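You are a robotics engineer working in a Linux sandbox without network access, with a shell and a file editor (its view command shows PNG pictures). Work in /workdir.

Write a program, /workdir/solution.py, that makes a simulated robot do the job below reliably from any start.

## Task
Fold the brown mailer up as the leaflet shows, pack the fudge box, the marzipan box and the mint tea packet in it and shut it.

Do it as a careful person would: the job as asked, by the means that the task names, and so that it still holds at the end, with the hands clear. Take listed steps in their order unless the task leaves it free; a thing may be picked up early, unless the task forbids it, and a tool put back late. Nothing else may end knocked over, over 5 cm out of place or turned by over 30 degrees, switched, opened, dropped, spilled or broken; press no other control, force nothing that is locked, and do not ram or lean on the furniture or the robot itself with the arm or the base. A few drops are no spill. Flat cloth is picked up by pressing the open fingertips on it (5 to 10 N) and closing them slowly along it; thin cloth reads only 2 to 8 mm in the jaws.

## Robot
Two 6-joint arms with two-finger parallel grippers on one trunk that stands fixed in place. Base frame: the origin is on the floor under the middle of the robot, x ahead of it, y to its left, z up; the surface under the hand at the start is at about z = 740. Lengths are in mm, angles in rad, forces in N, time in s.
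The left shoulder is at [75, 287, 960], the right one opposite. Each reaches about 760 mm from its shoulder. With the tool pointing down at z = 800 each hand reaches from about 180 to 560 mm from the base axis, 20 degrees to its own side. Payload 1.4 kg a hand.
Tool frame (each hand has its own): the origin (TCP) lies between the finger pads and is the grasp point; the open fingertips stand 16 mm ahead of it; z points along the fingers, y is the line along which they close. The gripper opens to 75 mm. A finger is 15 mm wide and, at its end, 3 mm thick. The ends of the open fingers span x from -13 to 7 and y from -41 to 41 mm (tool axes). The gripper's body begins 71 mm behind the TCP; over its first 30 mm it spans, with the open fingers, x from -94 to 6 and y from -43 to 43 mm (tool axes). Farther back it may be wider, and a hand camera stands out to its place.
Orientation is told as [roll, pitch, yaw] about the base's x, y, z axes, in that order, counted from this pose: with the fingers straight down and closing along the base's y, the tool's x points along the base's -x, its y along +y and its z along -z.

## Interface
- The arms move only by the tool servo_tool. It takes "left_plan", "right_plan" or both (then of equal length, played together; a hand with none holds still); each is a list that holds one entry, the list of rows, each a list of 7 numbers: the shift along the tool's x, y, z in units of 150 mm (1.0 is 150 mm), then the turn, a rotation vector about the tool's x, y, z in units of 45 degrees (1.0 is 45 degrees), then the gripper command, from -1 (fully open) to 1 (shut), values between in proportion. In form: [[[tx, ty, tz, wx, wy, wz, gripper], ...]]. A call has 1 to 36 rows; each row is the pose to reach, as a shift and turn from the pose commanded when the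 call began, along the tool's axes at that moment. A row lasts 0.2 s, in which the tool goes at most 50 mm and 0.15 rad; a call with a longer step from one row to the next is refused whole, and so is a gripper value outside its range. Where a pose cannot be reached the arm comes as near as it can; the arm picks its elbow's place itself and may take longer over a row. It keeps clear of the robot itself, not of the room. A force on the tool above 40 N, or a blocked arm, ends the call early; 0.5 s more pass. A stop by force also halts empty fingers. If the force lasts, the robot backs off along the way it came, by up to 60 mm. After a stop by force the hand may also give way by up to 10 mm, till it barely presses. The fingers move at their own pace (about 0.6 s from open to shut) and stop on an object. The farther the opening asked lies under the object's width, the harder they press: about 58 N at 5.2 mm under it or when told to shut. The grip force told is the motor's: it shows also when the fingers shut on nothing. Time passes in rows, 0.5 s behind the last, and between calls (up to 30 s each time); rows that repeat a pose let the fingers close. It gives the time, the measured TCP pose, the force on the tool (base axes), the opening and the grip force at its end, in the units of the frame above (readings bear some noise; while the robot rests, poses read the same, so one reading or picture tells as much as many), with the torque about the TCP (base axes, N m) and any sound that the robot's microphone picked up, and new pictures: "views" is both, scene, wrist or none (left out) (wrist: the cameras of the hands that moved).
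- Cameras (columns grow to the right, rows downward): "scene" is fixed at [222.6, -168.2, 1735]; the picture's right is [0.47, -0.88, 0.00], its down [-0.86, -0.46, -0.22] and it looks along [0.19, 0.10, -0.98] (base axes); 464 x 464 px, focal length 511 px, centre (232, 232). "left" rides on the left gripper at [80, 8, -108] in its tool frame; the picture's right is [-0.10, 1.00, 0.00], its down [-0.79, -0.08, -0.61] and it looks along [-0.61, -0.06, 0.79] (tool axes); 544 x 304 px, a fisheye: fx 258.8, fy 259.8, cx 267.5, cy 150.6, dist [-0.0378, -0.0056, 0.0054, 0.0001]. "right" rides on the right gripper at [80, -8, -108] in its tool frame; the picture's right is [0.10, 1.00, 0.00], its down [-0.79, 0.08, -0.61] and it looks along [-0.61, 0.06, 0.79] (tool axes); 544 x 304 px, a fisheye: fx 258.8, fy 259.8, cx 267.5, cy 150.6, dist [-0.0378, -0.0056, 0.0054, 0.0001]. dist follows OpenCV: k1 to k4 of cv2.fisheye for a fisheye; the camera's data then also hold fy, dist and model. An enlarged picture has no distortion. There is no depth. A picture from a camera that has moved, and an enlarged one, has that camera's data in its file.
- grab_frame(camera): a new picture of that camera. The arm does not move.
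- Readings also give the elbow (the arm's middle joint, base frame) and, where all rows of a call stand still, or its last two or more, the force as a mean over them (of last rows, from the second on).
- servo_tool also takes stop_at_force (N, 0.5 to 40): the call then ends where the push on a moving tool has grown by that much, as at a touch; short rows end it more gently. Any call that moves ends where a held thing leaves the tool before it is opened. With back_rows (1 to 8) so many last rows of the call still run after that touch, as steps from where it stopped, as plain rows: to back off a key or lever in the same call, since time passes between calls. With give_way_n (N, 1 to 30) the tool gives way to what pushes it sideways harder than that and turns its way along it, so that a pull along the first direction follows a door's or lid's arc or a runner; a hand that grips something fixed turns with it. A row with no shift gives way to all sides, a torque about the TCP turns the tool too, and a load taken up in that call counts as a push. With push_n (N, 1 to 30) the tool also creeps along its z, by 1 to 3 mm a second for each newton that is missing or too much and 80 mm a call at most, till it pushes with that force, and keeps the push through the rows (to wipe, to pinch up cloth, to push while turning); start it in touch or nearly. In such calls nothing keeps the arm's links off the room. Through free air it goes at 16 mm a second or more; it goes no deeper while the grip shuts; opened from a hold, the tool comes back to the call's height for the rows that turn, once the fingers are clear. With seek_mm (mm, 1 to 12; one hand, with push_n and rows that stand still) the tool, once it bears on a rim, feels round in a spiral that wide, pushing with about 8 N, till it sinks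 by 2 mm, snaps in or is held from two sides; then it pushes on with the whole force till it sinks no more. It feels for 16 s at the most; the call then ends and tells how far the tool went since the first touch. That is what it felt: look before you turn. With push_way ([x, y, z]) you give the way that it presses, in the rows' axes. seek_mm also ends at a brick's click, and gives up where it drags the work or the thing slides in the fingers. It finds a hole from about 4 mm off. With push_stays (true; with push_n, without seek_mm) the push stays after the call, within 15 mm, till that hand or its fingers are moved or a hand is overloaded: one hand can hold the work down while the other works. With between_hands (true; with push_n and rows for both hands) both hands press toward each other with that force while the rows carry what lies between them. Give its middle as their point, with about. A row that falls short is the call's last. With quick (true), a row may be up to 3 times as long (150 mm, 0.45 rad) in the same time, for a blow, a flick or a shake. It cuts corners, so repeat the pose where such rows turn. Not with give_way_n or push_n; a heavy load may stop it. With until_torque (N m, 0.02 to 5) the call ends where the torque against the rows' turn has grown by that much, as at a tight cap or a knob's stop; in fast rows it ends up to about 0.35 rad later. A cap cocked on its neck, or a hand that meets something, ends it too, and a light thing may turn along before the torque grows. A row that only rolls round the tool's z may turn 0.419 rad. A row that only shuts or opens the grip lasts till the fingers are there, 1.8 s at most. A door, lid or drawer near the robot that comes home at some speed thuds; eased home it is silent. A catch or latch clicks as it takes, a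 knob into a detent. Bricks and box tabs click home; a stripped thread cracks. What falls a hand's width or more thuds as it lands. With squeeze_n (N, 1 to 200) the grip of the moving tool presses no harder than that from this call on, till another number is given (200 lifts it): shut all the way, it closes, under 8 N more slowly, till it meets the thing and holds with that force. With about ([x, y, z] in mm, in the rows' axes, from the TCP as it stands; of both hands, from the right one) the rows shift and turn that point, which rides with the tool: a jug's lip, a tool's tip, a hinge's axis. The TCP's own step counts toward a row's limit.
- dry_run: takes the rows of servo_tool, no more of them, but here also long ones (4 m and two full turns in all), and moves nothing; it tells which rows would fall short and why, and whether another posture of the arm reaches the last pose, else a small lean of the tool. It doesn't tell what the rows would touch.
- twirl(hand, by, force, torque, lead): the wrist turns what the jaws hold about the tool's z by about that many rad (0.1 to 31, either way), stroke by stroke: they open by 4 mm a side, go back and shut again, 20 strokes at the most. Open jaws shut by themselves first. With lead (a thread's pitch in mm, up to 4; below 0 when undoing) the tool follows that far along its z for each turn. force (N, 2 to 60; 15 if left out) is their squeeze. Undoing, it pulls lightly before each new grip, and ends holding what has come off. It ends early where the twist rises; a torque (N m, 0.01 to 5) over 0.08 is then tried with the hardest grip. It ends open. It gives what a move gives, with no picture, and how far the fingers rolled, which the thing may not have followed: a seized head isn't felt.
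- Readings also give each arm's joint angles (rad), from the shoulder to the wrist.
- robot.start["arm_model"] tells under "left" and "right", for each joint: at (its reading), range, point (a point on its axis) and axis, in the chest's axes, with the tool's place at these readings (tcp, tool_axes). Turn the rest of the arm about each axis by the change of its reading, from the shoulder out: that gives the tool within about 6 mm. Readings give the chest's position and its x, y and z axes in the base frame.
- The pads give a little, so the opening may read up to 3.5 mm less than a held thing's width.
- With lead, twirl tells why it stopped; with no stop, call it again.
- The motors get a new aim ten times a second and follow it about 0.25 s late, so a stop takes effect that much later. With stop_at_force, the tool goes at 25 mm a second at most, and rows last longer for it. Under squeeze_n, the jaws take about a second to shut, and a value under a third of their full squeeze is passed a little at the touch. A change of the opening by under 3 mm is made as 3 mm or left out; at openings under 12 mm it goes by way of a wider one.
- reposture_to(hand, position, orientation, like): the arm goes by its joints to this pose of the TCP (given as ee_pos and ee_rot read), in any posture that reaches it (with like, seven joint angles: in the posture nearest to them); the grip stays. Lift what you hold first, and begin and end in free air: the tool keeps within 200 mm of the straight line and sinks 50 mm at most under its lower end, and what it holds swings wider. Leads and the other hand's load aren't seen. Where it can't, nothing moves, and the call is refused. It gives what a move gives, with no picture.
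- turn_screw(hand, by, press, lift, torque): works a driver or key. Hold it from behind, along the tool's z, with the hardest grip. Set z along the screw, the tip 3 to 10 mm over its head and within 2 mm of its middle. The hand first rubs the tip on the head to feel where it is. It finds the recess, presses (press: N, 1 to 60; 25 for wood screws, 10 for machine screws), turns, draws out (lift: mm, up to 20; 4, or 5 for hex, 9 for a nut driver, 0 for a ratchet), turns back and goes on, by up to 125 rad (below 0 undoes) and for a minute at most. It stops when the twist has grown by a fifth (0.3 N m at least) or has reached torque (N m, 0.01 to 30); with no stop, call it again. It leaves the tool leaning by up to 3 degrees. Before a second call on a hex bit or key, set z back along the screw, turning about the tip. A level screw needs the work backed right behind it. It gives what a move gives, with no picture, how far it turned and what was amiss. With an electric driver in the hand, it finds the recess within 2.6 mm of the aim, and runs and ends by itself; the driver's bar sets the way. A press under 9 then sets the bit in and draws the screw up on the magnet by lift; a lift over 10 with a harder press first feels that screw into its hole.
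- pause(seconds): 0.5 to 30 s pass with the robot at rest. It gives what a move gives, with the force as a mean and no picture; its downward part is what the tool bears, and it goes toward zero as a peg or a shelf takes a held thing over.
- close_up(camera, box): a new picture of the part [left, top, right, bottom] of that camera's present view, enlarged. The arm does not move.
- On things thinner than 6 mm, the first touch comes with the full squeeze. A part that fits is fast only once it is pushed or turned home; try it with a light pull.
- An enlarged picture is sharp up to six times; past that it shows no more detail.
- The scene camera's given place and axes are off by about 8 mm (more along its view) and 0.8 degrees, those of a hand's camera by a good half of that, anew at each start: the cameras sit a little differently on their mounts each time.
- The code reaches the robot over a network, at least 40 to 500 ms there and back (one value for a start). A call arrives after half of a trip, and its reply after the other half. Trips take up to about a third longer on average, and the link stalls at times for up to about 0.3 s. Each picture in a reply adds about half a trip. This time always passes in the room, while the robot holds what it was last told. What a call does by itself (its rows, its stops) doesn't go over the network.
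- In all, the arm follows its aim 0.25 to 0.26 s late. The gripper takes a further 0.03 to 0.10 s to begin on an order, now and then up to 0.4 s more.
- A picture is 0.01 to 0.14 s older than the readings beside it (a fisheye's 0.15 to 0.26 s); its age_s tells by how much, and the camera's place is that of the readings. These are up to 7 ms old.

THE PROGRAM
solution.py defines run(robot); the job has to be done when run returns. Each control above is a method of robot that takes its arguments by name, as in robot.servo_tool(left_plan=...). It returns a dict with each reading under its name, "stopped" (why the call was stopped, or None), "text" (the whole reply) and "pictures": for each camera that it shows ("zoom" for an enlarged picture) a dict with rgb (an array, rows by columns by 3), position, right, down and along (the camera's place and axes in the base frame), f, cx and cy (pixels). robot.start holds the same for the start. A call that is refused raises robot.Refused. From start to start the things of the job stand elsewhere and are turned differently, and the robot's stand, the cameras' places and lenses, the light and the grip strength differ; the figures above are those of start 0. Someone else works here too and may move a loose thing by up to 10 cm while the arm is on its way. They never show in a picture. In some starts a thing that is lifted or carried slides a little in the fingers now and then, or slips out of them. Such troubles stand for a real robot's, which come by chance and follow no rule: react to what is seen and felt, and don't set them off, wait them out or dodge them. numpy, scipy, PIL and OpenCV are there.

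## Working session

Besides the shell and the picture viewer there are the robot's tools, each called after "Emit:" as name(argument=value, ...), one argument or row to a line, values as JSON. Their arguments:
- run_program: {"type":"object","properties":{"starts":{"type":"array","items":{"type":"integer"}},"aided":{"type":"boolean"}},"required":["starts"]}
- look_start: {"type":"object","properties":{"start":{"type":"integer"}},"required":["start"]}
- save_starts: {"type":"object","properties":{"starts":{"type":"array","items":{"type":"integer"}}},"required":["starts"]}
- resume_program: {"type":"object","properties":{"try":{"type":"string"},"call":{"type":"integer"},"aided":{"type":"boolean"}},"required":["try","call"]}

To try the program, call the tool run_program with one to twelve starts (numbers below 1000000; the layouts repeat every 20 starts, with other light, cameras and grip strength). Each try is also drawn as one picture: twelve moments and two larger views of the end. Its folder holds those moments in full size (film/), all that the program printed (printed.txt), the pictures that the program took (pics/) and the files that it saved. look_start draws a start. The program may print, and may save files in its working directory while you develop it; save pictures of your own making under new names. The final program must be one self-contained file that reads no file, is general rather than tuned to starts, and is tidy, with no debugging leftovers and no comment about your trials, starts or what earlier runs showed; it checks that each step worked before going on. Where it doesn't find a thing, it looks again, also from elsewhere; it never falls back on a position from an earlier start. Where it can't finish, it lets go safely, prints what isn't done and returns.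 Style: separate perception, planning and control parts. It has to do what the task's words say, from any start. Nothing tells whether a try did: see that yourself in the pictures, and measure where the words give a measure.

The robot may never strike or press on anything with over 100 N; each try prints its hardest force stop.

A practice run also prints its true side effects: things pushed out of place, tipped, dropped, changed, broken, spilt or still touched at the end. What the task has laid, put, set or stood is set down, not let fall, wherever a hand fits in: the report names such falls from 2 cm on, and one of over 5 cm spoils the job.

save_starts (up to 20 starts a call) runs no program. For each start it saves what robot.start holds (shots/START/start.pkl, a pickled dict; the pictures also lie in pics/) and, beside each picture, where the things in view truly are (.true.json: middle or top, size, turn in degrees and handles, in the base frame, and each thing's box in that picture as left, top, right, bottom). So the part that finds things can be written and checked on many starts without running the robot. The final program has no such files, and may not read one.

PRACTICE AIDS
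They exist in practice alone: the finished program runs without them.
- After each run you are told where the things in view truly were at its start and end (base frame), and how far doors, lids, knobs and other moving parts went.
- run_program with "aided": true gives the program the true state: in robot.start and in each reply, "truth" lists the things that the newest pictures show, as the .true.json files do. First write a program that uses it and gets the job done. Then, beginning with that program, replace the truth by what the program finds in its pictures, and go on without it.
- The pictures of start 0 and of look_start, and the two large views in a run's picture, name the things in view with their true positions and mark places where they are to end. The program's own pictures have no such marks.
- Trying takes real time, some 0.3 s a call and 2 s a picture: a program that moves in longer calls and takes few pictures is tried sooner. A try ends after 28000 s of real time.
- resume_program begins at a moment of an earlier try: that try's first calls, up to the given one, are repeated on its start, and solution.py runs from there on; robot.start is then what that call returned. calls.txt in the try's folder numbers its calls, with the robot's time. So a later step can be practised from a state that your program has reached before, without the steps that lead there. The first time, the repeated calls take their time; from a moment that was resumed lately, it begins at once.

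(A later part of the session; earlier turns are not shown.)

```bash
cd /workdir && cat src/f_plan.py
```

```text
# ---------------------------------------------------------------- planning: keys
# Keys are planned in the mailer's axes for the left hand and the left side. The right hand gets their mirror image.

OPEN = 75.0
WORK_X, FLAT_X, OVERFOLD_X, WORK_Y = 365.0, (325.0, 338.0), 300.0, (-60.0, 120.0)
MIRROR = np.diag([1.0, -1.0, 1.0, 1.0])
BACK_EAR, FRONT_EAR = "left back ear", "left front ear"
TRAY = {"back": 90}


class Key:
    """A pose of the tool, its opening, and the force and moment (N m) that it is to exert there."""

    def __init__(self, t, width, force=(0, 0, 0), at=None, moment=(0, 0, 0)):
        self.t, self.width = t, width
        self.force, self.moment = vec(*force), vec(*moment)
        self.at = apply(t, TIP) if at is None else vec(*at)

    def moved(self, motion):
        matrix = motion[:3, :3]
        return Key(motion @ self.t, self.width, matrix @ self.force, apply(motion, self.at), matrix @ self.moment)

    def off(self, u=0, v=0, z=0, back=0, width=None):
        """The key without its load, shifted, drawn back along the fingers, or with another opening."""
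        return Key(shift(u, v, z) @ self.t @ shift(0, 0, -back), self.width if width is None else width)

    def on_side(self, side):
        if side == "left":
            return self
        flip = vec(1, -1, 1)
        return Key(MIRROR @ self.t @ MIRROR, self.width, flip * self.force, flip * self.at, -flip * self.moment)


def attitude(yaw, near, out):
    """Fingers down and turned by yaw; then the hand leans towards the robot and to the left."""
    up = unit(vec(-np.tan(np.radians(near)), np.tan(np.radians(out)), 1))
    axis = np.cross(UP, up)
    return rotation(axis / np.sinc(np.arccos(up[2]) / np.pi)) @ rotation(UP * np.radians(yaw)) @ FINGERS_DOWN


def leaning(near, out):
    """Fingers that close along v, leaning towards the robot and then rolled to the left."""
    return rotation(-X * np.radians(out)) @ rotation(-Y * np.radians(near)) @ FINGERS_DOWN


def key_at(point, matrix, width, tool_point=TIP, force=(0, 0, 0)):
    """The key that puts a point of the tool at a point and exerts a force there."""
    return Key(pose(matrix, vec(*point) - matrix @ tool_point), width, force, point)


def low_corner(matrix, y):
    """The lower corner of a fingertip."""
    return vec(6 if matrix[2, 0] < 0 else -7, y, 16)


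def spot(name, angles, u, v, z=0):
    return apply(folded(name, angles), (u, v, z))


def carried(grip, name, angles):
    """For a tool pose that grips a panel at some angles: the tool's pose as a function of the angles."""
    relative = inverse(folded(name, angles)) @ grip
    return lambda new_angles: folded(name, new_angles) @ relative


# ---------------------------------------------------------------- planning: looking

def lookout(yaw, near, out, place):
    return Key(pose(attitude(yaw, near, out), place), OPEN)


REST = lookout(-10, 0, 15, (-40, 215, 190))
OTHER_LOOKOUTS = [lookout(-90, 0, 24, (0, 185, 230)), lookout(-20, 15, 15, (10, 215, 260))]
CALIBRATION_LOOKOUTS = [lookout(10, 32, 10, (80, 130, 130)), lookout(-60, 20, 40, (30, 130, 110)),
                        lookout(-90, 0, 12, (10, 130, 150)), lookout(25, 5, 35, (-30, 170, 110)), REST]
LID_LOOKOUT = lookout(-90, 0, 42, (-30, 145, 95))
TRAY_LOOKOUT = lookout(0, 12, 0, (-35, 8, 140))
ITEM_LOOKOUTS = [lookout(0, 12, 0, (60, 260, 190)), lookout(0, 30, 0, (140, 190, 170)),
                 lookout(0, -14, 0, (-90, 290, 170)), lookout(30, 15, 0, (60, 330, 190))]


# ---------------------------------------------------------------- planning: the flat blank

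def slide_key(z, press=0):
    """Shut fingertips over the flat side wall."""
    return key_at((40, 118, CARD + z), FINGERS_DOWN, 0, force=-press * UP)


def drag_keys(start, end, press):
    """A fingertip that presses on the blank drags it from one pose to another; it overshoots, as friction holds it back."""
    way = (end[:3, 3] - start[:3, 3]) / max(distance(start, end), 10)
    return [Key(t, 0, press * (way / 2 - UP)) for t in (start, shift(9 * way) @ end)]


def press_key(place, z, press=0):
    """Both open fingertips on the blank, to pin it."""
    return key_at((*place, CARD + z), attitude(-90, 0, 28), 60, (6, 0, 16), -press * UP)


def ear_key(angle, yaw, lean, depth, push, lift):
    """The outer finger's pad against the edge or the underside of the back ear."""
    frame, matrix = folded(BACK_EAR, {BACK_EAR: angle}), attitude(yaw, 10, lean)
    along, normal = frame[:3, 1], frame[:3, 2]
    tip = apply(frame, (86, 144, 0)) + depth * (matrix[:, 2] if matrix[:, 2] @ normal < 0 else -along)
    return key_at(tip, matrix, 40, low_corner(matrix, 20), lift * normal - push * along)


def ear_lift():
    """The pad rubs the flat ear's edge up off the table."""
    return [ear_key(*row) for row in ((0, 12, 9, 0, 11, 0), (4, 12, 9, 0, 11, 0.5), (8, 12, 9, 0, 11, 1),
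                                      (12, 11, 10, 0, 11, 1), (16, 10, 12, 0, 11, 1), (20, 9, 15, 0, 11, 1.5),
                                      (25, 7, 20, 0, 10, 1.5), (30, 5, 25, 0, 9, 2), (37, 3, 30, 0, 8, 2.5),
                                      (45, 0, 33, 0, 7, 3), (52, 0, 33, 0, 6, 3))]


def ear_sweep(angle, top):
    """The finger gets under the raised ear and sweeps it far over, since it springs back."""
    depth = min((54 * sin(angle) - 3) / cos(30), 20)
    rows = [(37, 32, depth, 4, 1.5), (50, 33, depth, 3, 2), (62, 30, 14, 1, 2), (75, 26, 15, 0, 2), (90, 22, 16, 0, 2.5),
            (110, 18, 16, 0, 3), (130, 15, 16, 0, 3), (top, 15, 16, 0, 3.5)]
    rows = [(angle, 30, depth, 0, 0), (angle + 5, 30, depth, 3, 0.5)] + [row for row in rows if row[0] > angle + 10]
    return [ear_key(a, 0, *rest) for a, *rest in rows]


# ---------------------------------------------------------------- planning: front and back walls

EAR_PAD = vec(-4, 0, 5)


def ear_grip(angles, u, spin):
    """The jaws round the raised back ear, the handle for the back wall; the hand is upright at a wall angle of spin."""
    t = tool_pose(vec(u, EAR_V + 42, CARD / 2), vec(-sin(spin), -cos(spin), 0), -UP, EAR_PAD)
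    return Key(folded(BACK_EAR, angles) @ t, 30)


def sprung_back(angle):
    """Where a crease comes to rest after it has been held at an angle."""
    return 0.63 * (angle - 12)


def back_wall_key(grip, wall, press, pull, limit=90):
    """The hand that holds the ear at an angle of the back wall; past a limit the ear turns in the pads."""
    place = apply(grip({"back": wall, BACK_EAR: 89}), EAR_PAD)
    matrix = grip({"back": min(wall, limit), BACK_EAR: 89})[:3, :3]
    return Key(pose(matrix, place - matrix @ EAR_PAD), 0, (-pull, 0, -press), place)


def raising_key(grip, wall):
    """The pads' torque alone is too weak for the crease: the hand helps by a pull at first and by a press later."""
    return back_wall_key(grip, wall, np.interp(wall, (15, 35, 50, 75), (0, 3, 7, 11)), np.interp(wall, (15, 30, 48, 75), (4, 7, 7, 2)))


def lid_down_key(wall, gap=0):
    """Shut fingertips on the lid's inside: they lay it on the table, which tips the base up."""
    return key_at(spot("back", {"back": wall}, 160, 40, CARD + gap), attitude(0, 22, 0), 0)


def front_grip(tilt, wall, width, v=35, depth=32, spin=20):
    """The jaws round the front wall."""
    t = tool_pose(vec(-BASE_U - depth, v, CARD / 2), vec(cos(spin), -sin(spin), 0), UP)
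    return Key(folded("front", {"base": tilt, "front": wall}) @ t, width)


def tipped_front_grip(tilt, wall):
    """The hand comes steeper than the front wall stands, so as to stay clear of the trunk."""
    key = front_grip(tilt, wall, 60)
    return key.moved(turn(Y, np.clip(max(100 - tilt, 56) - tilt - wall, 0, 32), key.at))


def front_wall_key(tilt, wall, moment, press=None):
    """The hand folds the front wall, and bears down on the crease so that the base stays on its back edge."""
    press = moment * 1000 / (2 * BASE_U) if press is None else press
    return Key(front_grip(tilt, wall, 0).t, 0, -press * UP, spot("base", {"base": tilt}, -BASE_U, 35), moment * Y)


def front_ear_sweep(angle, top):
    """Shut fingertips push the front ear round, far past the right angle."""
    hinge, keys = vec(-61, EAR_V, 30), []
    for a in [angle - 24] + [a for a in (0, 25, 50, 75, 100, 115, 128) if angle - 5 < a < top - 8] + [top]:
        along, normal = vec(sin(a), cos(a), 0), vec(cos(a), -sin(a), 0)
        tip = hinge + along * 46 - normal * np.interp(a, (0, 25, 100, 146), (11, 16, 8, 6)) + UP * np.interp(a, (0, 90), (-3, 2))
        keys.append(key_at(tip, attitude(-90, 0, np.interp(a, (25, 120), (20, 42))), 0, force=normal * max(a, 0) / 38))
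    return keys


# ---------------------------------------------------------------- planning: rolling a side wall

def roll_key(v, z, out, width, near, push, u):
    return key_at((u, v, z), leaning(near, out), width, (0, width / 2, 16), -push * Y)


def straddle_key(z, out, width, near, u):
    """The outer finger props the outer wall while the inner finger folds the inner wall down."""
    matrix, outer = leaning(near, out), vec(u, 96, z)
    inner = outer - matrix[:, 1] * width
    lever = (inner - (0, 88, 66))[1:]
    fold = np.degrees(np.arctan2(-lever[0], lever[1])) % 360
    folding = (280 + 1.2 * fold) / max(np.hypot(*lever), 20) * vec(0, -cos(fold), -sin(fold))
    at = outer if out > 3 else vec(u, 96, 62)
    propping = max(0, (480 - np.cross(inner - (0, BASE_V, 0), folding)[0]) / at[2] + 1.5)
    return Key(key_at(outer, matrix, width, (0, width / 2, 16)).t, width, folding - propping * Y, at,
               np.cross(inner - at, folding) / 1000)


def roll_sweep():
    """From under the side's edge to the outer wall standing upright between the fingers."""
    return [roll_key(*row) for row in ((212, 22, 50, 0, 8, 0, 30), (196, 48, 48, 0, 12, 1, 30), (182, 62, 48, 15, 20, 2, 25),
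                                       (160, 62, 48, 46, 28, 3, 15), (135, 56, 48, 60, 32, 4, 10),
                                       (114, 52, 48, 60, 34, 5, 8))]


def roll_over():
    return [straddle_key(*row) for row in ((48, 48, 58, 36, 8), (50, 35, 46, 38, 10), (52, 18, 35, 41, 12),
                                           (48, 6, 29, 44, 22), (38, 0, 25, 48, 32), (28, 0, 23, 49, 40))]


def clamp_key(width=0, push=0, press=0):
    """The jaws round the rolled wall; the palm can press its top strip down."""
    return Key(roll_key(90, 28, 0, 0, 48, 0, 34).t, width, (0, -push, -press), (-35, 90, 67))


class Holder:
    """The hand that holds the mailer down with a force at a point, and with a moment that keeps the back wall up."""

    def __init__(self, t, at, press, moment):
        self.t, self.at, self.press, self.moment = t, at, press, moment

    def key(self, tilt=0, push=0, prop=0):
        """It can tilt the mailer about its own side, which lifts the other side, or brace it against the other hand."""
        return Key(turn(X, -tilt, (0, BASE_V, 0)) @ self.t, 0, (0, -push, -self.press), self.at, (prop, -self.moment, 0))


# ---------------------------------------------------------------- planning: the items

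CARRY_Z, GATE_U, GATE_V = 30.0, -25.0, 205.0
PACKING_PITCH, FETCHING_PITCHES = 18.0, (18.0, 6.0, -6.0, -18.0, 36.0)
SLOTS = {"fudge box": 47.0, "mint tea packet": -48.0, "marzipan box": 0.0}
TRAY_RIM = Shape(np.eye(4), [0 if name in ("base", "lid", "flap") or "wing" in name else 90 for name in NAMES]).rim[::2]


def hand_beside(box, place):
    return "left" if place[1, 3] > box[1, 3] else "right"


def item_grip(pitch):
    """The tool's pose on an item, whose origin is the middle of its underside."""
    return tool_pose(vec(-np.clip(pitch, -18, 18), 0, 7), vec(sin(pitch), 0, -cos(pitch)), Y, (0, 0, 12))


class Carriage:
    """A grip on an item and the item's poses on its way, judged by the arm's reach and the hand's clearance."""

    def __init__(self, arm, pitch, route, obstacles):
        self.grip, self.route = item_grip(pitch), route
        tools = [blend(a, b, part) @ self.grip for a, b in zip(route[1:], route[2:]) for part in np.linspace(0, 1, 6)]
        room = min(arm.room(t) for t in [route[0] @ self.grip] + tools[::2] + tools[-1:])
        gap = min(hand_gap(t, obstacles) for t in tools + [shift(z * UP) @ tools[0] for z in (-CARRY_Z, 50, 100)])
        self.feasible = room > -0.1 and gap > 10
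        self.merit = (self.feasible + min(room, 0.05) + min(gap, 22) / 200 - abs(pitch - PACKING_PITCH) / 1000
                      - abs(yaw_of(inverse(route[0]) @ route[-1])) / 5000)


def best_carriage(arm, place, goal, obstacles, pitches=(PACKING_PITCH,)):
    """The best way to take an item by either end and bring it, low over the table, to above a goal."""
    carriages = []
    for start in (place, place @ turn(UP, 180)):
        lifted, high = (shift(CARRY_Z * UP) @ t for t in (start, goal))
        (x, y, z), (goal_x, goal_y, _) = lifted[:3, 3], high[:3, 3]
        vias = [pose(t[:3, :3], position) for t, position in
                ((high, (x, y, z)), (lifted, (goal_x, goal_y, z)), (lifted, (x, goal_y, z)), (high, (x, goal_y, z)))]
        carriages += [Carriage(arm, pitch, [start, lifted, via, high], obstacles)
                      for via in [blend(lifted, high, 0.5)] + vias for pitch in pitches]
    return max(carriages, key=lambda carriage: carriage.merit)


def packing_carriage(arms, place, tray):
    """The hand on an item's side, and how it brings the item to the gate beside the tray."""
    hand = hand_beside(tray, place)
    return hand, best_carriage(arms[hand], place, tray @ shift(GATE_U, SIDE[hand] * GATE_V, 0), apply(tray, TRAY_RIM))


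def handier_y(arms, place, tray):
    """The nearest place across the table for the tray at which an item can be packed; None if there is none."""
    ys = sorted(range(-90, 151, 30), key=lambda y: abs(y - tray[1, 3]))
    return next((y for y in ys if packing_carriage(arms, place, on_table(WORK_X, y, 0))[1].feasible), None)


def free_slot(name, spans):
    """Where across the tray an item goes, given the spans of those in it, and how high the floor is there."""
    def room(v):
        return min([max(low - v, v - high) - ITEMS[name][1] / 2 for low, high in spans] + [8])

    v = max(np.arange(-50.0, 51), key=lambda v: room(v) - abs(v - SLOTS[name]) / 200)
    return (v, 0.0) if room(v) > 0 else (0.0, ITEMS[name][2])


def footprint(name, place, margin=0.0):
    half = ITEMS[name][:2] / 2 + np.asarray(margin)
    return apply(place, [(a * half[0], b * half[1], 0) for a, b in ((1, 1), (-1, 1), (-1, -1), (1, -1))])


def overlapping(a, b):
    return cv2.intersectConvexConvex(*(cv2.convexHull(np.float32(p)[:, :2].copy()) for p in (a, b)))[0] > 0


def work_areas(box, goal):
    """What the blank sweeps on its way to a goal and in its later shifts, and where the fingers work beside it."""
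    flat = [np.c_[panel.outline, 0 * panel.outline[:, 0]] for panel in PANELS.values()]
    areas = [np.vstack([apply(blend(box, goal, part), corners) for part in (0, 0.5, 1)]) for corners in flat]
    x, y, _ = goal[:3, 3]
    for x_range, v in (((x + 70, x + 120), 185), ((OVERFOLD_X - 55, WORK_X + 60), 226), ((WORK_X + 15, WORK_X + 45), 245)):
        areas.append(np.array([(along, y + s * v) for along in x_range for s in (1, -1)]))
    return areas


def in_the_way(name, place, areas):
    return any(overlapping(footprint(name, place, 8), area) for area in areas)


def free_spots(name, items, ground, box, areas):
    """Places on an item's side of the mailer with room for it and the fingers, outside some areas; the nearest first."""
    here = items[name]
    others = [footprint(other, place, 12) for other, place in items.items() if other != name]
    side = np.sign(apply(inverse(box), here[:3, 3])[1])
    spots = [box @ shift(u, side * v, 0) for u in range(10, 236, 25) for v in range(210, 290, 15)]
    spots = [spot for spot in spots if not in_the_way(name, spot, areas)
             and not any(overlapping(footprint(name, spot, 12), other) for other in others)
             and ground.share_free(footprint(name, spot, (4, 22))) > 0.97]
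    return sorted(spots, key=lambda spot: distance(spot, here) + 2 * abs(apply(inverse(box), spot[:3, 3])[1]))


def work_place(box, items, ground):
    """Where the flat blank is worked: near the middle of the free table, with few items to be moved out of the way."""
    def trouble(goal):
        areas = work_areas(box, goal)
        hindering = [name for name, place in items.items() if in_the_way(name, place, areas)]
        return abs(goal[1, 3] - middle) + sum(25 if free_spots(name, items, ground, goal, areas) else 200 for name in hindering)

    x, middle = np.clip(box[0, 3], *FLAT_X), ground.middle(box[1, 3])
    return min((on_table(x, np.clip(middle + aside, *WORK_Y), 0) for aside in range(-40, 41, 10)), key=trouble)


# ---------------------------------------------------------------- planning: flap, wings and lid

def flap_grip(lid, flap, width=0, moment=0, push=0):
    """The jaws round the tuck flap."""
    angles = {**TRAY, "lid": lid, "flap": flap}
    t = folded("flap", angles) @ tool_pose(vec(FLAP_U + 26, 45, CARD / 2), vec(-cos(45), -sin(45), 0), -UP)
    return Key(t, width, -folded("lid", angles)[:3, 2] * push, spot("lid", angles, FLAP_U, 45, CARD / 2), -moment * Y)


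def wing_key(lid, wing, width, push=0, reach=40, gap=0):
    """The front finger's tip on the outside of the wing; the rear finger props the lid."""
    frame, matrix = folded("left wing", {**TRAY, "lid": lid, "left wing": wing}), attitude(90, 0, 58)
    corner = low_corner(matrix, -np.sign(matrix[0, 1]) * width / 2)
    return key_at(apply(frame, (180, WING_V + reach, -gap)), matrix, width, corner, frame[:3, 2] * push)


def wing_sweep(lid, angle):
    rows = ((28, 52, 3, 41), (52, 54, 3, 40), (80, 54, 4, 36), (100, 52, 5, 37), (118, 46, 5), (135, 36, 4), (150, 26, 2),
            (160, 13))
    return [wing_key(lid, angle, 54, gap=gap) for gap in (25, 5)] + [wing_key(lid, *row) for row in rows if row[0] > angle + 5]


FLAP_REACH, LID_REACH, TUCKING_FLAP = 33.0, 73.0, 107.0


def corner_hand(near):
    return rotation(-Y * np.radians(near)) @ attitude(-90, 0, 35)


def leverage(rest):
    """A lid that rests far forward hardly resists, so the finger has to press farther out on the flap."""
    return np.interp(rest, (20, 35), (0, 13))


def tuck_key(lid, flap, farther, gap=0):
    """The front finger presses on the flap and so draws the lid down; the rear one is close behind the lid."""
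    reach, near = np.interp(lid, (10, 46), (18, 28)) + farther, np.interp(lid, (10, 46), (-14, 0))
    front, width = spot("flap", {**TRAY, "lid": lid, "flap": flap}, FLAP_U + reach, 8, -gap), 54 + 1.5 * farther
    return key_at(front, corner_hand(near), width, (6, -width / 2, 16), vec(-1, 0, -3) * (gap == 0))


def pinch_rows(rest, flap):
    """Lid angle, flap angle and push, step by step from a flap angle on, for a lid that rests at an angle."""
    return [(max(48, rest + np.interp(bend, (76, 97), (9, -3))), bend, np.interp(bend, (69, 90, 125), (2, 3.2, 9.2)))
            for bend in range(69, 126, 7) if bend > min(flap + 5, 89)]


def pinch_key(lid, flap, push, farther):
    """The fingertips pinch the corner of flap and lid: the opening sets the flap's bend, the height sets the lid's."""
    angles = {**TRAY, "lid": lid, "flap": flap}
    front, rear = spot("flap", angles, FLAP_U + FLAP_REACH + farther, 8), spot("lid", angles, LID_U + LID_REACH, 8)
    span = rear - front
    matrix = corner_hand(np.degrees(np.arctan2(span[2], span[0])))
    return key_at((front + rear) / 2, matrix, min(OPEN, np.linalg.norm(span)), (6, 0, 16), (push, 0, -1.8 - 0.4 * push))


def pinched_angles(t, width):
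    """The angles of lid and flap at which they lie against the two fingertips."""
    def slant(tip, hinge):
        return np.degrees(np.arctan2(hinge[0] - tip[0], tip[2] - hinge[2])) % 360

    front, rear = sorted(apply(t, [(6, s * width / 2, 16) for s in (1, -1)]), key=lambda tip: tip[0])
    lid = wrap(slant(rear, spot("back", TRAY, LID_U, 0))) + 1
    return lid, slant(front, spot("lid", {**TRAY, "lid": lid}, FLAP_U, 0)) - lid + 5


def backstop_key(gap, push=0):
    """Shut fingertips behind the back wall."""
    matrix = attitude(-32, -14, 55)
    return key_at((BASE_U + CARD / 2 + gap, -6, 48), matrix, 0, (6, 0, 16), -push * X)


def lid_key(lid, press, near=-4, width=OPEN, push=0):
    """The rear finger's tip on the lid."""
    point = spot("lid", {**TRAY, "lid": lid}, LID_U + LID_REACH, 8)
    return key_at(point, corner_hand(near), width, (6, width / 2, 16), (push, 0, -press))
```

```bash
cd /workdir && cat src/g_control.py src/h_job.py
```

```text
# ---------------------------------------------------------------- control: the arms

SAG = vec(0, 0, 2)


class Control:
    """Turns key poses into rows for the servo tool and keeps the latest readings."""

    def __init__(self, robot):
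        self.robot, self.reading, self.clicks = robot, robot.start, 0
        self.arms = {hand: Arm(robot.start, hand) for hand in SIDE}
        self.errors = {hand: ArmError(arm, hand) for hand, arm in self.arms.items()}
        self.aim = {hand: self.measured(hand) for hand in SIDE}
        self.opening = {hand: self.width(hand) for hand in SIDE}

    def measured(self, hand):
        matrix = Rotation.from_euler("xyz", self.reading[hand + "_ee_rot"]).as_matrix() @ FINGERS_DOWN
        return pose(matrix, self.reading[hand + "_ee_pos"])

    def tool(self, hand):
        """Where the tool truly is."""
        return self.errors[hand].true_pose(self.measured(hand))

    def width(self, hand):
        return self.reading[hand + "_width"]

    def grip(self, hand):
        return self.reading[hand + "_finger_force"]

    def force(self, hand):
        return vec(*self.reading[hand + "_wrist_force"])

    def resync(self, hand):
        """In free air the hand rests near its command: what lies beyond the joints' friction is a lost count."""
        here, aim = self.measured(hand), self.aim[hand]
        off = here[:3, 3] + SAG - aim[:3, 3]
        twist = rotvec_of(here @ inverse(aim))
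        self.aim[hand] = pose(rotation(twist - np.clip(twist, -0.012, 0.012)) @ aim[:3, :3],
                              aim[:3, 3] + off - np.clip(off, -1.5, 1.5))

    def between(self, stations, step):
        """Rows that lead from the present aim through the stations, none longer than a step."""
        rows = {hand: [(self.aim[hand], self.opening[hand])] for hand in stations}
        for index in range(max(len(way) for way in stations.values())):
            goals = {hand: way[min(index, len(way) - 1)] for hand, way in stations.items()}
            ways = [inverse(rows[hand][-1][0]) @ goal for hand, (goal, _) in goals.items()]
            count = int(np.ceil(max(max(np.linalg.norm(way[:3, 3]) / step, np.linalg.norm(rotvec_of(way)) / 0.13, 1)
                                    for way in ways) - 1e-6))
            for hand, (goal, width) in goals.items():
                origin = rows[hand][-1][0]
                rows[hand] += [(blend(origin, goal, (k + 1) / count), width) for k in range(count)]
        return {hand: way[1:] for hand, way in rows.items()}

    def command(self, hand, key):
        arm, error = self.arms[hand], self.errors[hand]
        return arm.eased(key.t, lambda t: arm.loaded(error.read_pose(t), key.force, key.at, key.moment))

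    def rows(self, plans, step, hold):
        """The poses and openings, row by row and all within reach, that lead each hand through its keys."""
        rows = self.between({hand: [(self.command(hand, key), key.width) for key in keys] for hand, keys in plans.items()}, step)
        rows = self.between({hand: [(self.arms[hand].eased(t, margin=REACH_MARGIN / 3), width) for t, width in way]
                             for hand, way in rows.items()}, step)
        return {hand: way + way[-1:] * hold for hand, way in rows.items()}

    def call(self, rows, **options):
        for hand, way in rows.items():
            ways = [(inverse(self.aim[hand]) @ t, width) for t, width in way]
            options[hand + "_plan"] = [[[*(t[:3, 3] / 150), *(rotvec_of(t) / (np.pi / 4)), 1 - 2 * width / OPEN]
                                        for t, width in ways]]
            if "push_n" in options:
                options["push_way"] = list(self.aim[hand][:3, :3].T @ -UP)
        self.reading = self.robot.servo_tool(**options)
        self.clicks += str(self.reading.get("heard")).count("click")
        for hand, way in rows.items():
            self.aim[hand], self.opening[hand] = way[-1]
        short = [hand for hand in rows if any(name.startswith(hand + " hand out of") for name in self.reading)]
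        for hand in SIDE if self.reading["stopped"] else short:
            self.aim[hand] = self.measured(hand)
        return not (self.reading["stopped"] or short)

    def move(self, plans, step=30.0, hold=1, views="none", free=False, through_slips=True, **options):
        """Leads the hands through their keys; tells whether they got to the end."""
        rows = self.rows(plans, step, hold)
        standing = {hand: [(self.aim[hand], self.opening[hand])] for hand in SIDE if hand not in plans}
        while any(rows.values()):
            last = all(len(way) <= 36 for way in rows.values())
            if self.call({hand: way[:36] for hand, way in rows.items()}, views=views if last else "none", **options):
                rows = {hand: way[36:] for hand, way in rows.items()}
                continue
            slip = re.search(r"row (\d+).*left the tool", self.reading["stopped"] or "")
            if not (slip and through_slips):
                return False
            rows = self.between({**standing, **{hand: way[int(slip[1]) - 1:] for hand, way in rows.items()}}, step)
        for hand in plans if free else ():
            self.resync(hand)
        return True

    def pause(self, seconds):
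        self.reading = self.robot.pause(seconds=seconds)

    def picture(self, hand):
        """The picture that came with the latest readings, or else a new one."""
        pictures = self.reading.get("pictures", {})
        return (pictures if hand in pictures else self.robot.grab_frame(camera=hand)["pictures"])[hand]


# ---------------------------------------------------------------- control: hands and eyes at the mailer

HOLDS_CARD, ROLLED_WIDTH = 1.0, 11.5


class Hindered(Exception):
    """An attempt has to be broken off; it may be made again."""


class Unfinished(Exception):
    """A step cannot be done."""


def named(side, angles):
    """Crease angles planned for the left side under their names for a side, and the other way round."""
    if side == "left":
        return dict(angles)
    return {re.sub("left|right", lambda word: OTHER[word[0]], name): angle for name, angle in angles.items()}


class Bench:
    """Moves the hands in the mailer's axes and looks at the mailer."""

    def __init__(self, robot):
        self.control = Control(robot)
        self.sight = Sight(self.control.errors)
        self.frame, self.home = on_table(WORK_X, 0, 0), None
        self.resting, self.locked = set(), set()

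    @property
    def angles(self):
        return self.sight.belief.angles

    def near_hand(self):
        return "left" if self.frame[1, 3] > 0 else "right"

    def tool(self, hand):
        """The tool's pose in the mailer's axes, as the left hand would have it."""
        t = inverse(self.frame) @ self.control.tool(hand)
        return t if hand == "left" else MIRROR @ t @ MIRROR

    def move(self, plans, **options):
        """Leads the hands through keys in the base's axes."""
        self.resting -= set(plans)
        if not self.control.move(plans, **options):
            raise Hindered(self.control.reading["stopped"] or "a pose is out of reach")

    def go_both(self, plans, **options):
        self.move({hand: [key.on_side(hand).moved(self.frame) for key in keys] for hand, keys in plans.items()}, **options)

    def go(self, hand, *keys, **options):
        self.go_both({hand: keys}, **options)

    def approach(self, hand, *keys):
        """Goes through free air to the last key and checks from there that the mailer lies as expected."""
        self.go(hand, *keys, step=40, hold=2, free=True, views="wrist")
        self.glance(hand)

    def grasp(self, hand, key, back=55):
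        """Takes the card that a key's open jaws surround, coming along the fingers."""
        self.approach(hand, key.off(back=back, z=65), key.off(back=back))
        self.go(hand, key, step=15)
        self.go(hand, key.off(width=0), hold=4, squeeze_n=200)
        self.check_hold(hand)

    def bear_down(self, hand, key):
        """Nears a pressing key from just above it and then feels for its force."""
        eased = key.moved(shift(3 * UP))
        self.go(hand, eased, step=5)
        self.go(hand, eased, hold=4, push_n=-key.force[2])

    def check_hold(self, hand):
        if self.control.width(hand) < HOLDS_CARD:
            raise Hindered(f"the {hand} hand holds no card")

    def let_go(self, hand, width=34, back=70):
        key = Key(self.tool(hand), self.control.opening[hand])
        self.go(hand, key, key.off(width=width), key.off(width=width), key.off(back=back, width=width), free=True, squeeze_n=200)

    def in_reach(self, hand, lookout):
        """A lookout in the base's axes: square to the robot and not too far out, however the mailer lies."""
        return lookout.on_side(hand).moved(on_table(*np.clip(self.frame[:2, 3], (330, -90), (370, 130)), 0))

    def rest(self, *hands, views="none"):
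        """Takes the hands up and out to where they overlook the mailer; one after the other if need be."""
        def go_out(movers):
            plans = {}
            for hand in movers:
                here = Key(self.tool(hand), self.control.opening[hand])
                lifted = here.off(v=25, z=np.clip(150 - here.t[2, 3], 0, None)).on_side(hand).moved(self.frame)
                plans[hand] = [lifted, self.in_reach(hand, REST)][hand in self.resting:]
            self.move(plans, step=45, hold=2, free=True, views=views, squeeze_n=200)
            self.resting |= set(movers)

        try:
            go_out(hands)
        except Hindered:
            for hand in sorted(hands, key=lambda hand: -self.tool(hand)[2, 3]):
                self.disentangle(hand)
                go_out([hand])

    def disentangle(self, hand):
        """Brings a hand that is stuck at the trunk or at the other arm up and upright, by whichever way is open."""
        for way in ((30, 0), (0, 40), (60, 40), (-40, 40), (0, 0)):
            here = self.control.tool(hand)
            upright = blend(here, pose(self.in_reach(hand, REST).t[:3, :3], here[:3, 3]), 0.4)
            rise = np.clip(TABLE_Z + 200 - here[2, 3], 0, 60)
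            if self.control.move({hand: [Key(shift(way[0], way[1] * SIDE[hand], rise) @ upright, self.control.opening[hand])]}):
                return

    def get_clear(self, *hands):
        """Lets go of whatever the hands touch and draws them back."""
        for hand in sorted(set(hands) - self.resting):
            self.control.resync(hand)
            try:
                self.let_go(hand, min(OPEN, self.control.width(hand) + 24))
            except Hindered:
                pass

    def shots(self, hands):
        return [self.sight.shot(hand, self.control.picture(hand), self.control.measured(hand)) for hand in hands]

    def shots_from(self, lookout):
        """Pictures of both hands from a lookout, or from as near to it as they get."""
        self.resting = set()
        self.control.move({hand: [self.in_reach(hand, lookout)] for hand in SIDE}, step=45, hold=2, free=True, views="wrist")
        return self.shots(SIDE)

    def follow_belief(self):
        box = self.sight.belief.box
        self.frame = shift(box[:3, 3]) @ turn(UP, yaw_of(box))

    def glance(self, hand):
        """Corrects the belief by a hand's picture; one that does not fit is taken again once the arm has settled."""
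        prior = self.sight.belief.assuming(self.folded_creases(), 2, slide=3)
        fit = self.sight.refine(self.shots([hand]), prior)
        if fit.share <= GOOD_SHARE:
            self.control.pause(1.0)
            self.control.resync(hand)
            fit = self.sight.refine(self.shots([hand]), prior)
        if fit.against > 12 and fit.share < 0.45:
            raise Hindered("the mailer is not where it was")
        self.follow_belief()

    def folded_creases(self):
        """The creases that may have moved by themselves; the lid's does once it stands on the back wall."""
        return {name: angle for name, angle in self.angles.items()
                if (abs(angle) > 5 or name == "lid" and self.locked) and name not in self.locked}

    def lock(self, angles):
        self.locked |= set(angles)
        self.sight.adopt(self.sight.belief.knowing(angles))

    def survey(self, outcomes=({},), measure=(), slide=8.0):
        """Finds out which outcome came about and where the mailer is; looks from elsewhere while that is unclear."""
        self.rest(*SIDE, views="wrist")
        shots = self.shots(SIDE)
        before = self.sight.belief.assuming(self.folded_creases(), 3, slide=slide)
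        priors = [before.assuming(outcome) for outcome in outcomes]
        for lookout in [None] + OTHER_LOOKOUTS:
            shots += self.shots_from(lookout) if lookout else []
            best, *rivals = self.sight.ranked(shots, priors)
            rivals = [rival for rival in rivals if any(abs(rival.angles[name] - best.angles[name]) > 8 for name in measure)]
            if (best.share > GOOD_SHARE and all(best.doubt(name) < 3.5 for name in measure)
                    and all(rival.score < best.score - 6 for rival in rivals)):
                break
        if not self.resting:
            self.rest(*SIDE)
        if best.share < 0.55:
            raise Unfinished("the mailer cannot be made out")
        self.sight.adopt(best)
        self.follow_belief()

    def calibrate(self):
        """Finds the blank, and learns from views of it how the hands and their cameras truly lie."""
        control, sight, seen = self.control, self.sight, []

        def note():
            for hand in SIDE:
                seen.append((hand, control.picture(hand), control.measured(hand)))
                sight.learn_camera(*seen[-1], control.width(hand))
            return [sight.shot(*view) for view in seen[-2:]]

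        for lookout in [None, REST] + OTHER_LOOKOUTS:
            if lookout:
                self.shots_from(lookout)
            if sight.find_blank(note()):
                break
        else:
            raise Unfinished("the blank was not found")
        self.follow_belief()
        for lookout in [REST] + CALIBRATION_LOOKOUTS:
            self.shots_from(lookout)
            note()
        self.resting = set(SIDE)
        shots = [sight.shot(*view) for view in seen]
        sight.adopt(Belief.at_start(sight.belief.box).assuming(slide=10))
        for pair in zip(shots[::2], shots[1::2]):
            if sight.refine(pair, sight.belief).share <= GOOD_SHARE:
                sight.refine(pair, sight.belief.searched(pair))
        self.follow_belief()
        sight.map_ground(shots)
        sight.spot_items(shots, ITEMS)
```

```bash
cd /workdir && cat src/b_mailer.py && ls runs/139_start13/ runs/139_start13/film && ls runs/139_start13/pics | tail -12 && cat tmp/v.py
```

```text
# ---------------------------------------------------------------- the mailer's build
# Mailer axes: u towards the lid, v to the left, z up from the table. Panels are given as they lie flat.

CARD = 3.0
BASE_U, BASE_V = 59.0, 93.2
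EAR_V, WING_V = 89.8, 82.4
WALL_TOP_V, INNER_V, SIDE_EDGE_V = 156.2, 163.1, 223.0
FRONT_EDGE_U, LID_U, FLAP_U, FLAP_EDGE_U = -121.0, 122.0, 235.0, 290.5


class Panel:
    """A flat piece of the blank, hinged to its parent along a crease. The base tips about its back edge."""

    def __init__(self, parent, crease, outward, outline):
        self.parent = parent
        self.crease = vec(*crease, CARD / 2)
        self.outward = vec(*outward, 0)
        self.axis = np.cross(self.outward, UP)
        self.outline = np.array(outline, float)
        if cv2.contourArea(self.outline.astype(np.float32), True) < 0:
            self.outline = self.outline[::-1]


def both_halves(half):
    return half + [(u, -v) for u, v in reversed(half)]


def build_panels():
    notch = [(FRONT_EDGE_U + 10.5 * sin(a), 10.5 * cos(a)) for a in (0, 36, 72)]
    panels = {
        "base": Panel(None, (BASE_U, 0), (-1, 0), both_halves([(-BASE_U, BASE_V), (BASE_U, BASE_V)])),
        "front": Panel("base", (-BASE_U, 0), (-1, 0), both_halves([(-BASE_U, EAR_V), (FRONT_EDGE_U, EAR_V)] + notch)),
        "back": Panel("base", (BASE_U, 0), (1, 0), both_halves([(BASE_U, EAR_V), (LID_U, EAR_V)])),
        "lid": Panel("back", (LID_U, 0), (1, 0), both_halves([(LID_U, WING_V), (FLAP_U, WING_V)])),
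        "flap": Panel("lid", (FLAP_U, 0), (1, 0), both_halves([(FLAP_U, 76.5), (268, 76), (277, 74.5), (284, 70),
                                                               (288.5, 63), (FLAP_EDGE_U, 55)])),
    }
    ear = [(61.5, EAR_V), (61.5, 140), (65.5, 143.8), (102.5, 143.8), (117, 120), (119.5, EAR_V)]
    wing = [(124.5, WING_V), (126.5, 91), (131.5, 100), (140, 111), (151, 121), (174, 134.8), (210.5, 134.8),
            (228.5, WING_V)]
    outer = [(-59.7, BASE_V), (-59.7, WALL_TOP_V), (59.7, WALL_TOP_V), (59.7, BASE_V)]
    top = [(-56, WALL_TOP_V), (-56, INNER_V), (56, INNER_V), (56, WALL_TOP_V)]
    edge = [(20, SIDE_EDGE_V), (22, SIDE_EDGE_V + 2.3), (40, SIDE_EDGE_V + 2.3), (42, SIDE_EDGE_V), (52.5, SIDE_EDGE_V),
            (55.7, INNER_V)]
    inner = [(-u, v) for u, v in reversed(edge)] + edge
    for side, s in SIDE.items():
        for name, parent, crease_u, crease_v, outline in (
                ("front ear", "front", -90, EAR_V, [(-u, v) for u, v in ear]),
                ("back ear", "back", 90, EAR_V, ear),
                ("wing", "lid", 180, WING_V, wing),
                ("outer", "base", 0, BASE_V, outer),
                ("top", f"{side} outer", 0, WALL_TOP_V, top),
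                ("inner", f"{side} top", 0, INNER_V, inner)):
            panels[f"{side} {name}"] = Panel(parent, (crease_u, s * crease_v), (0, s), [(u, s * v) for u, v in outline])
    return panels


PANELS = build_panels()
NAMES = list(PANELS)
ITEMS = {"fudge box": vec(82, 42, 18), "marzipan box": vec(78, 36, 18), "mint tea packet": vec(74, 44, 18)}


def folded(name, angles):
    """The motion that takes a panel from flat to its place at these crease angles, in the mailer's axes."""
    t = np.eye(4)
    while name:
        panel = PANELS[name]
        t = turn(panel.axis, angles.get(name, 0.0), panel.crease) @ t
        name = panel.parent
    return t
runs/139_start13/:
calls.txt
data3.pkl
film
film.png
log.txt
pics
printed.txt
solution.py
state3.pkl

runs/139_start13/film:
00_0s.png
01_25s.png
02_65s.png
03_90s.png
04_138s.png
05_180s.png
06_258s.png
07_324s.png
08_450s.png
09_557s.png
10_738s.png
11_780s.png
323_right.json
323_right.png
324_left.json
324_left.png
324_right.json
324_right.png
332_left.json
332_left.png
332_right.json
332_right.png
333_left.json
333_left.png
import sys,glob,pickle,numpy as np,cv2
# v.py [run] cams scale cols idx...   (film = last film frame)
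a=sys.argv[1:]; d=sorted(glob.glob('/workdir/runs/'+(a[0] if a[0]!='-' else '')+'*'))[-1]; sc=float(a[2]); cols=int(a[3])
ims=[]
for c in a[1].split(','):
    fs=sorted(glob.glob(d+'/film/*.png')) if c=='film' else sorted(glob.glob(d+'/pics/*_'+c+'.png'))
    for i in (a[4:] or ['-1']):
        if -len(fs)<=int(i)<len(fs):
            im=cv2.imread(fs[int(i)]); im=im[:,120:520] if c=='film' else im
            cv2.putText(im,fs[int(i)].split('/')[-1][:-4],(3,14),0,.5,(0,255,255)); ims.append(cv2.resize(im,None,fx=sc,fy=sc,interpolation=cv2.INTER_AREA if sc<1 else cv2.INTER_CUBIC))
rows=[ims[i:i+cols] for i in range(0,len(ims),cols)]
W=max(sum(i.shape[1] for i in r) for r in rows); out=[]
for r in rows:
    H=max(i.shape[0] for i in r); o=np.zeros((H,W,3),np.uint8); x=0
    for i in r: o[:i.shape[0],x:x+i.shape[1]]=i; x+=i.shape[1]
    out.append(o)
cv2.imwrite('/workdir/tmp/a.png',np.vstack(out))
```

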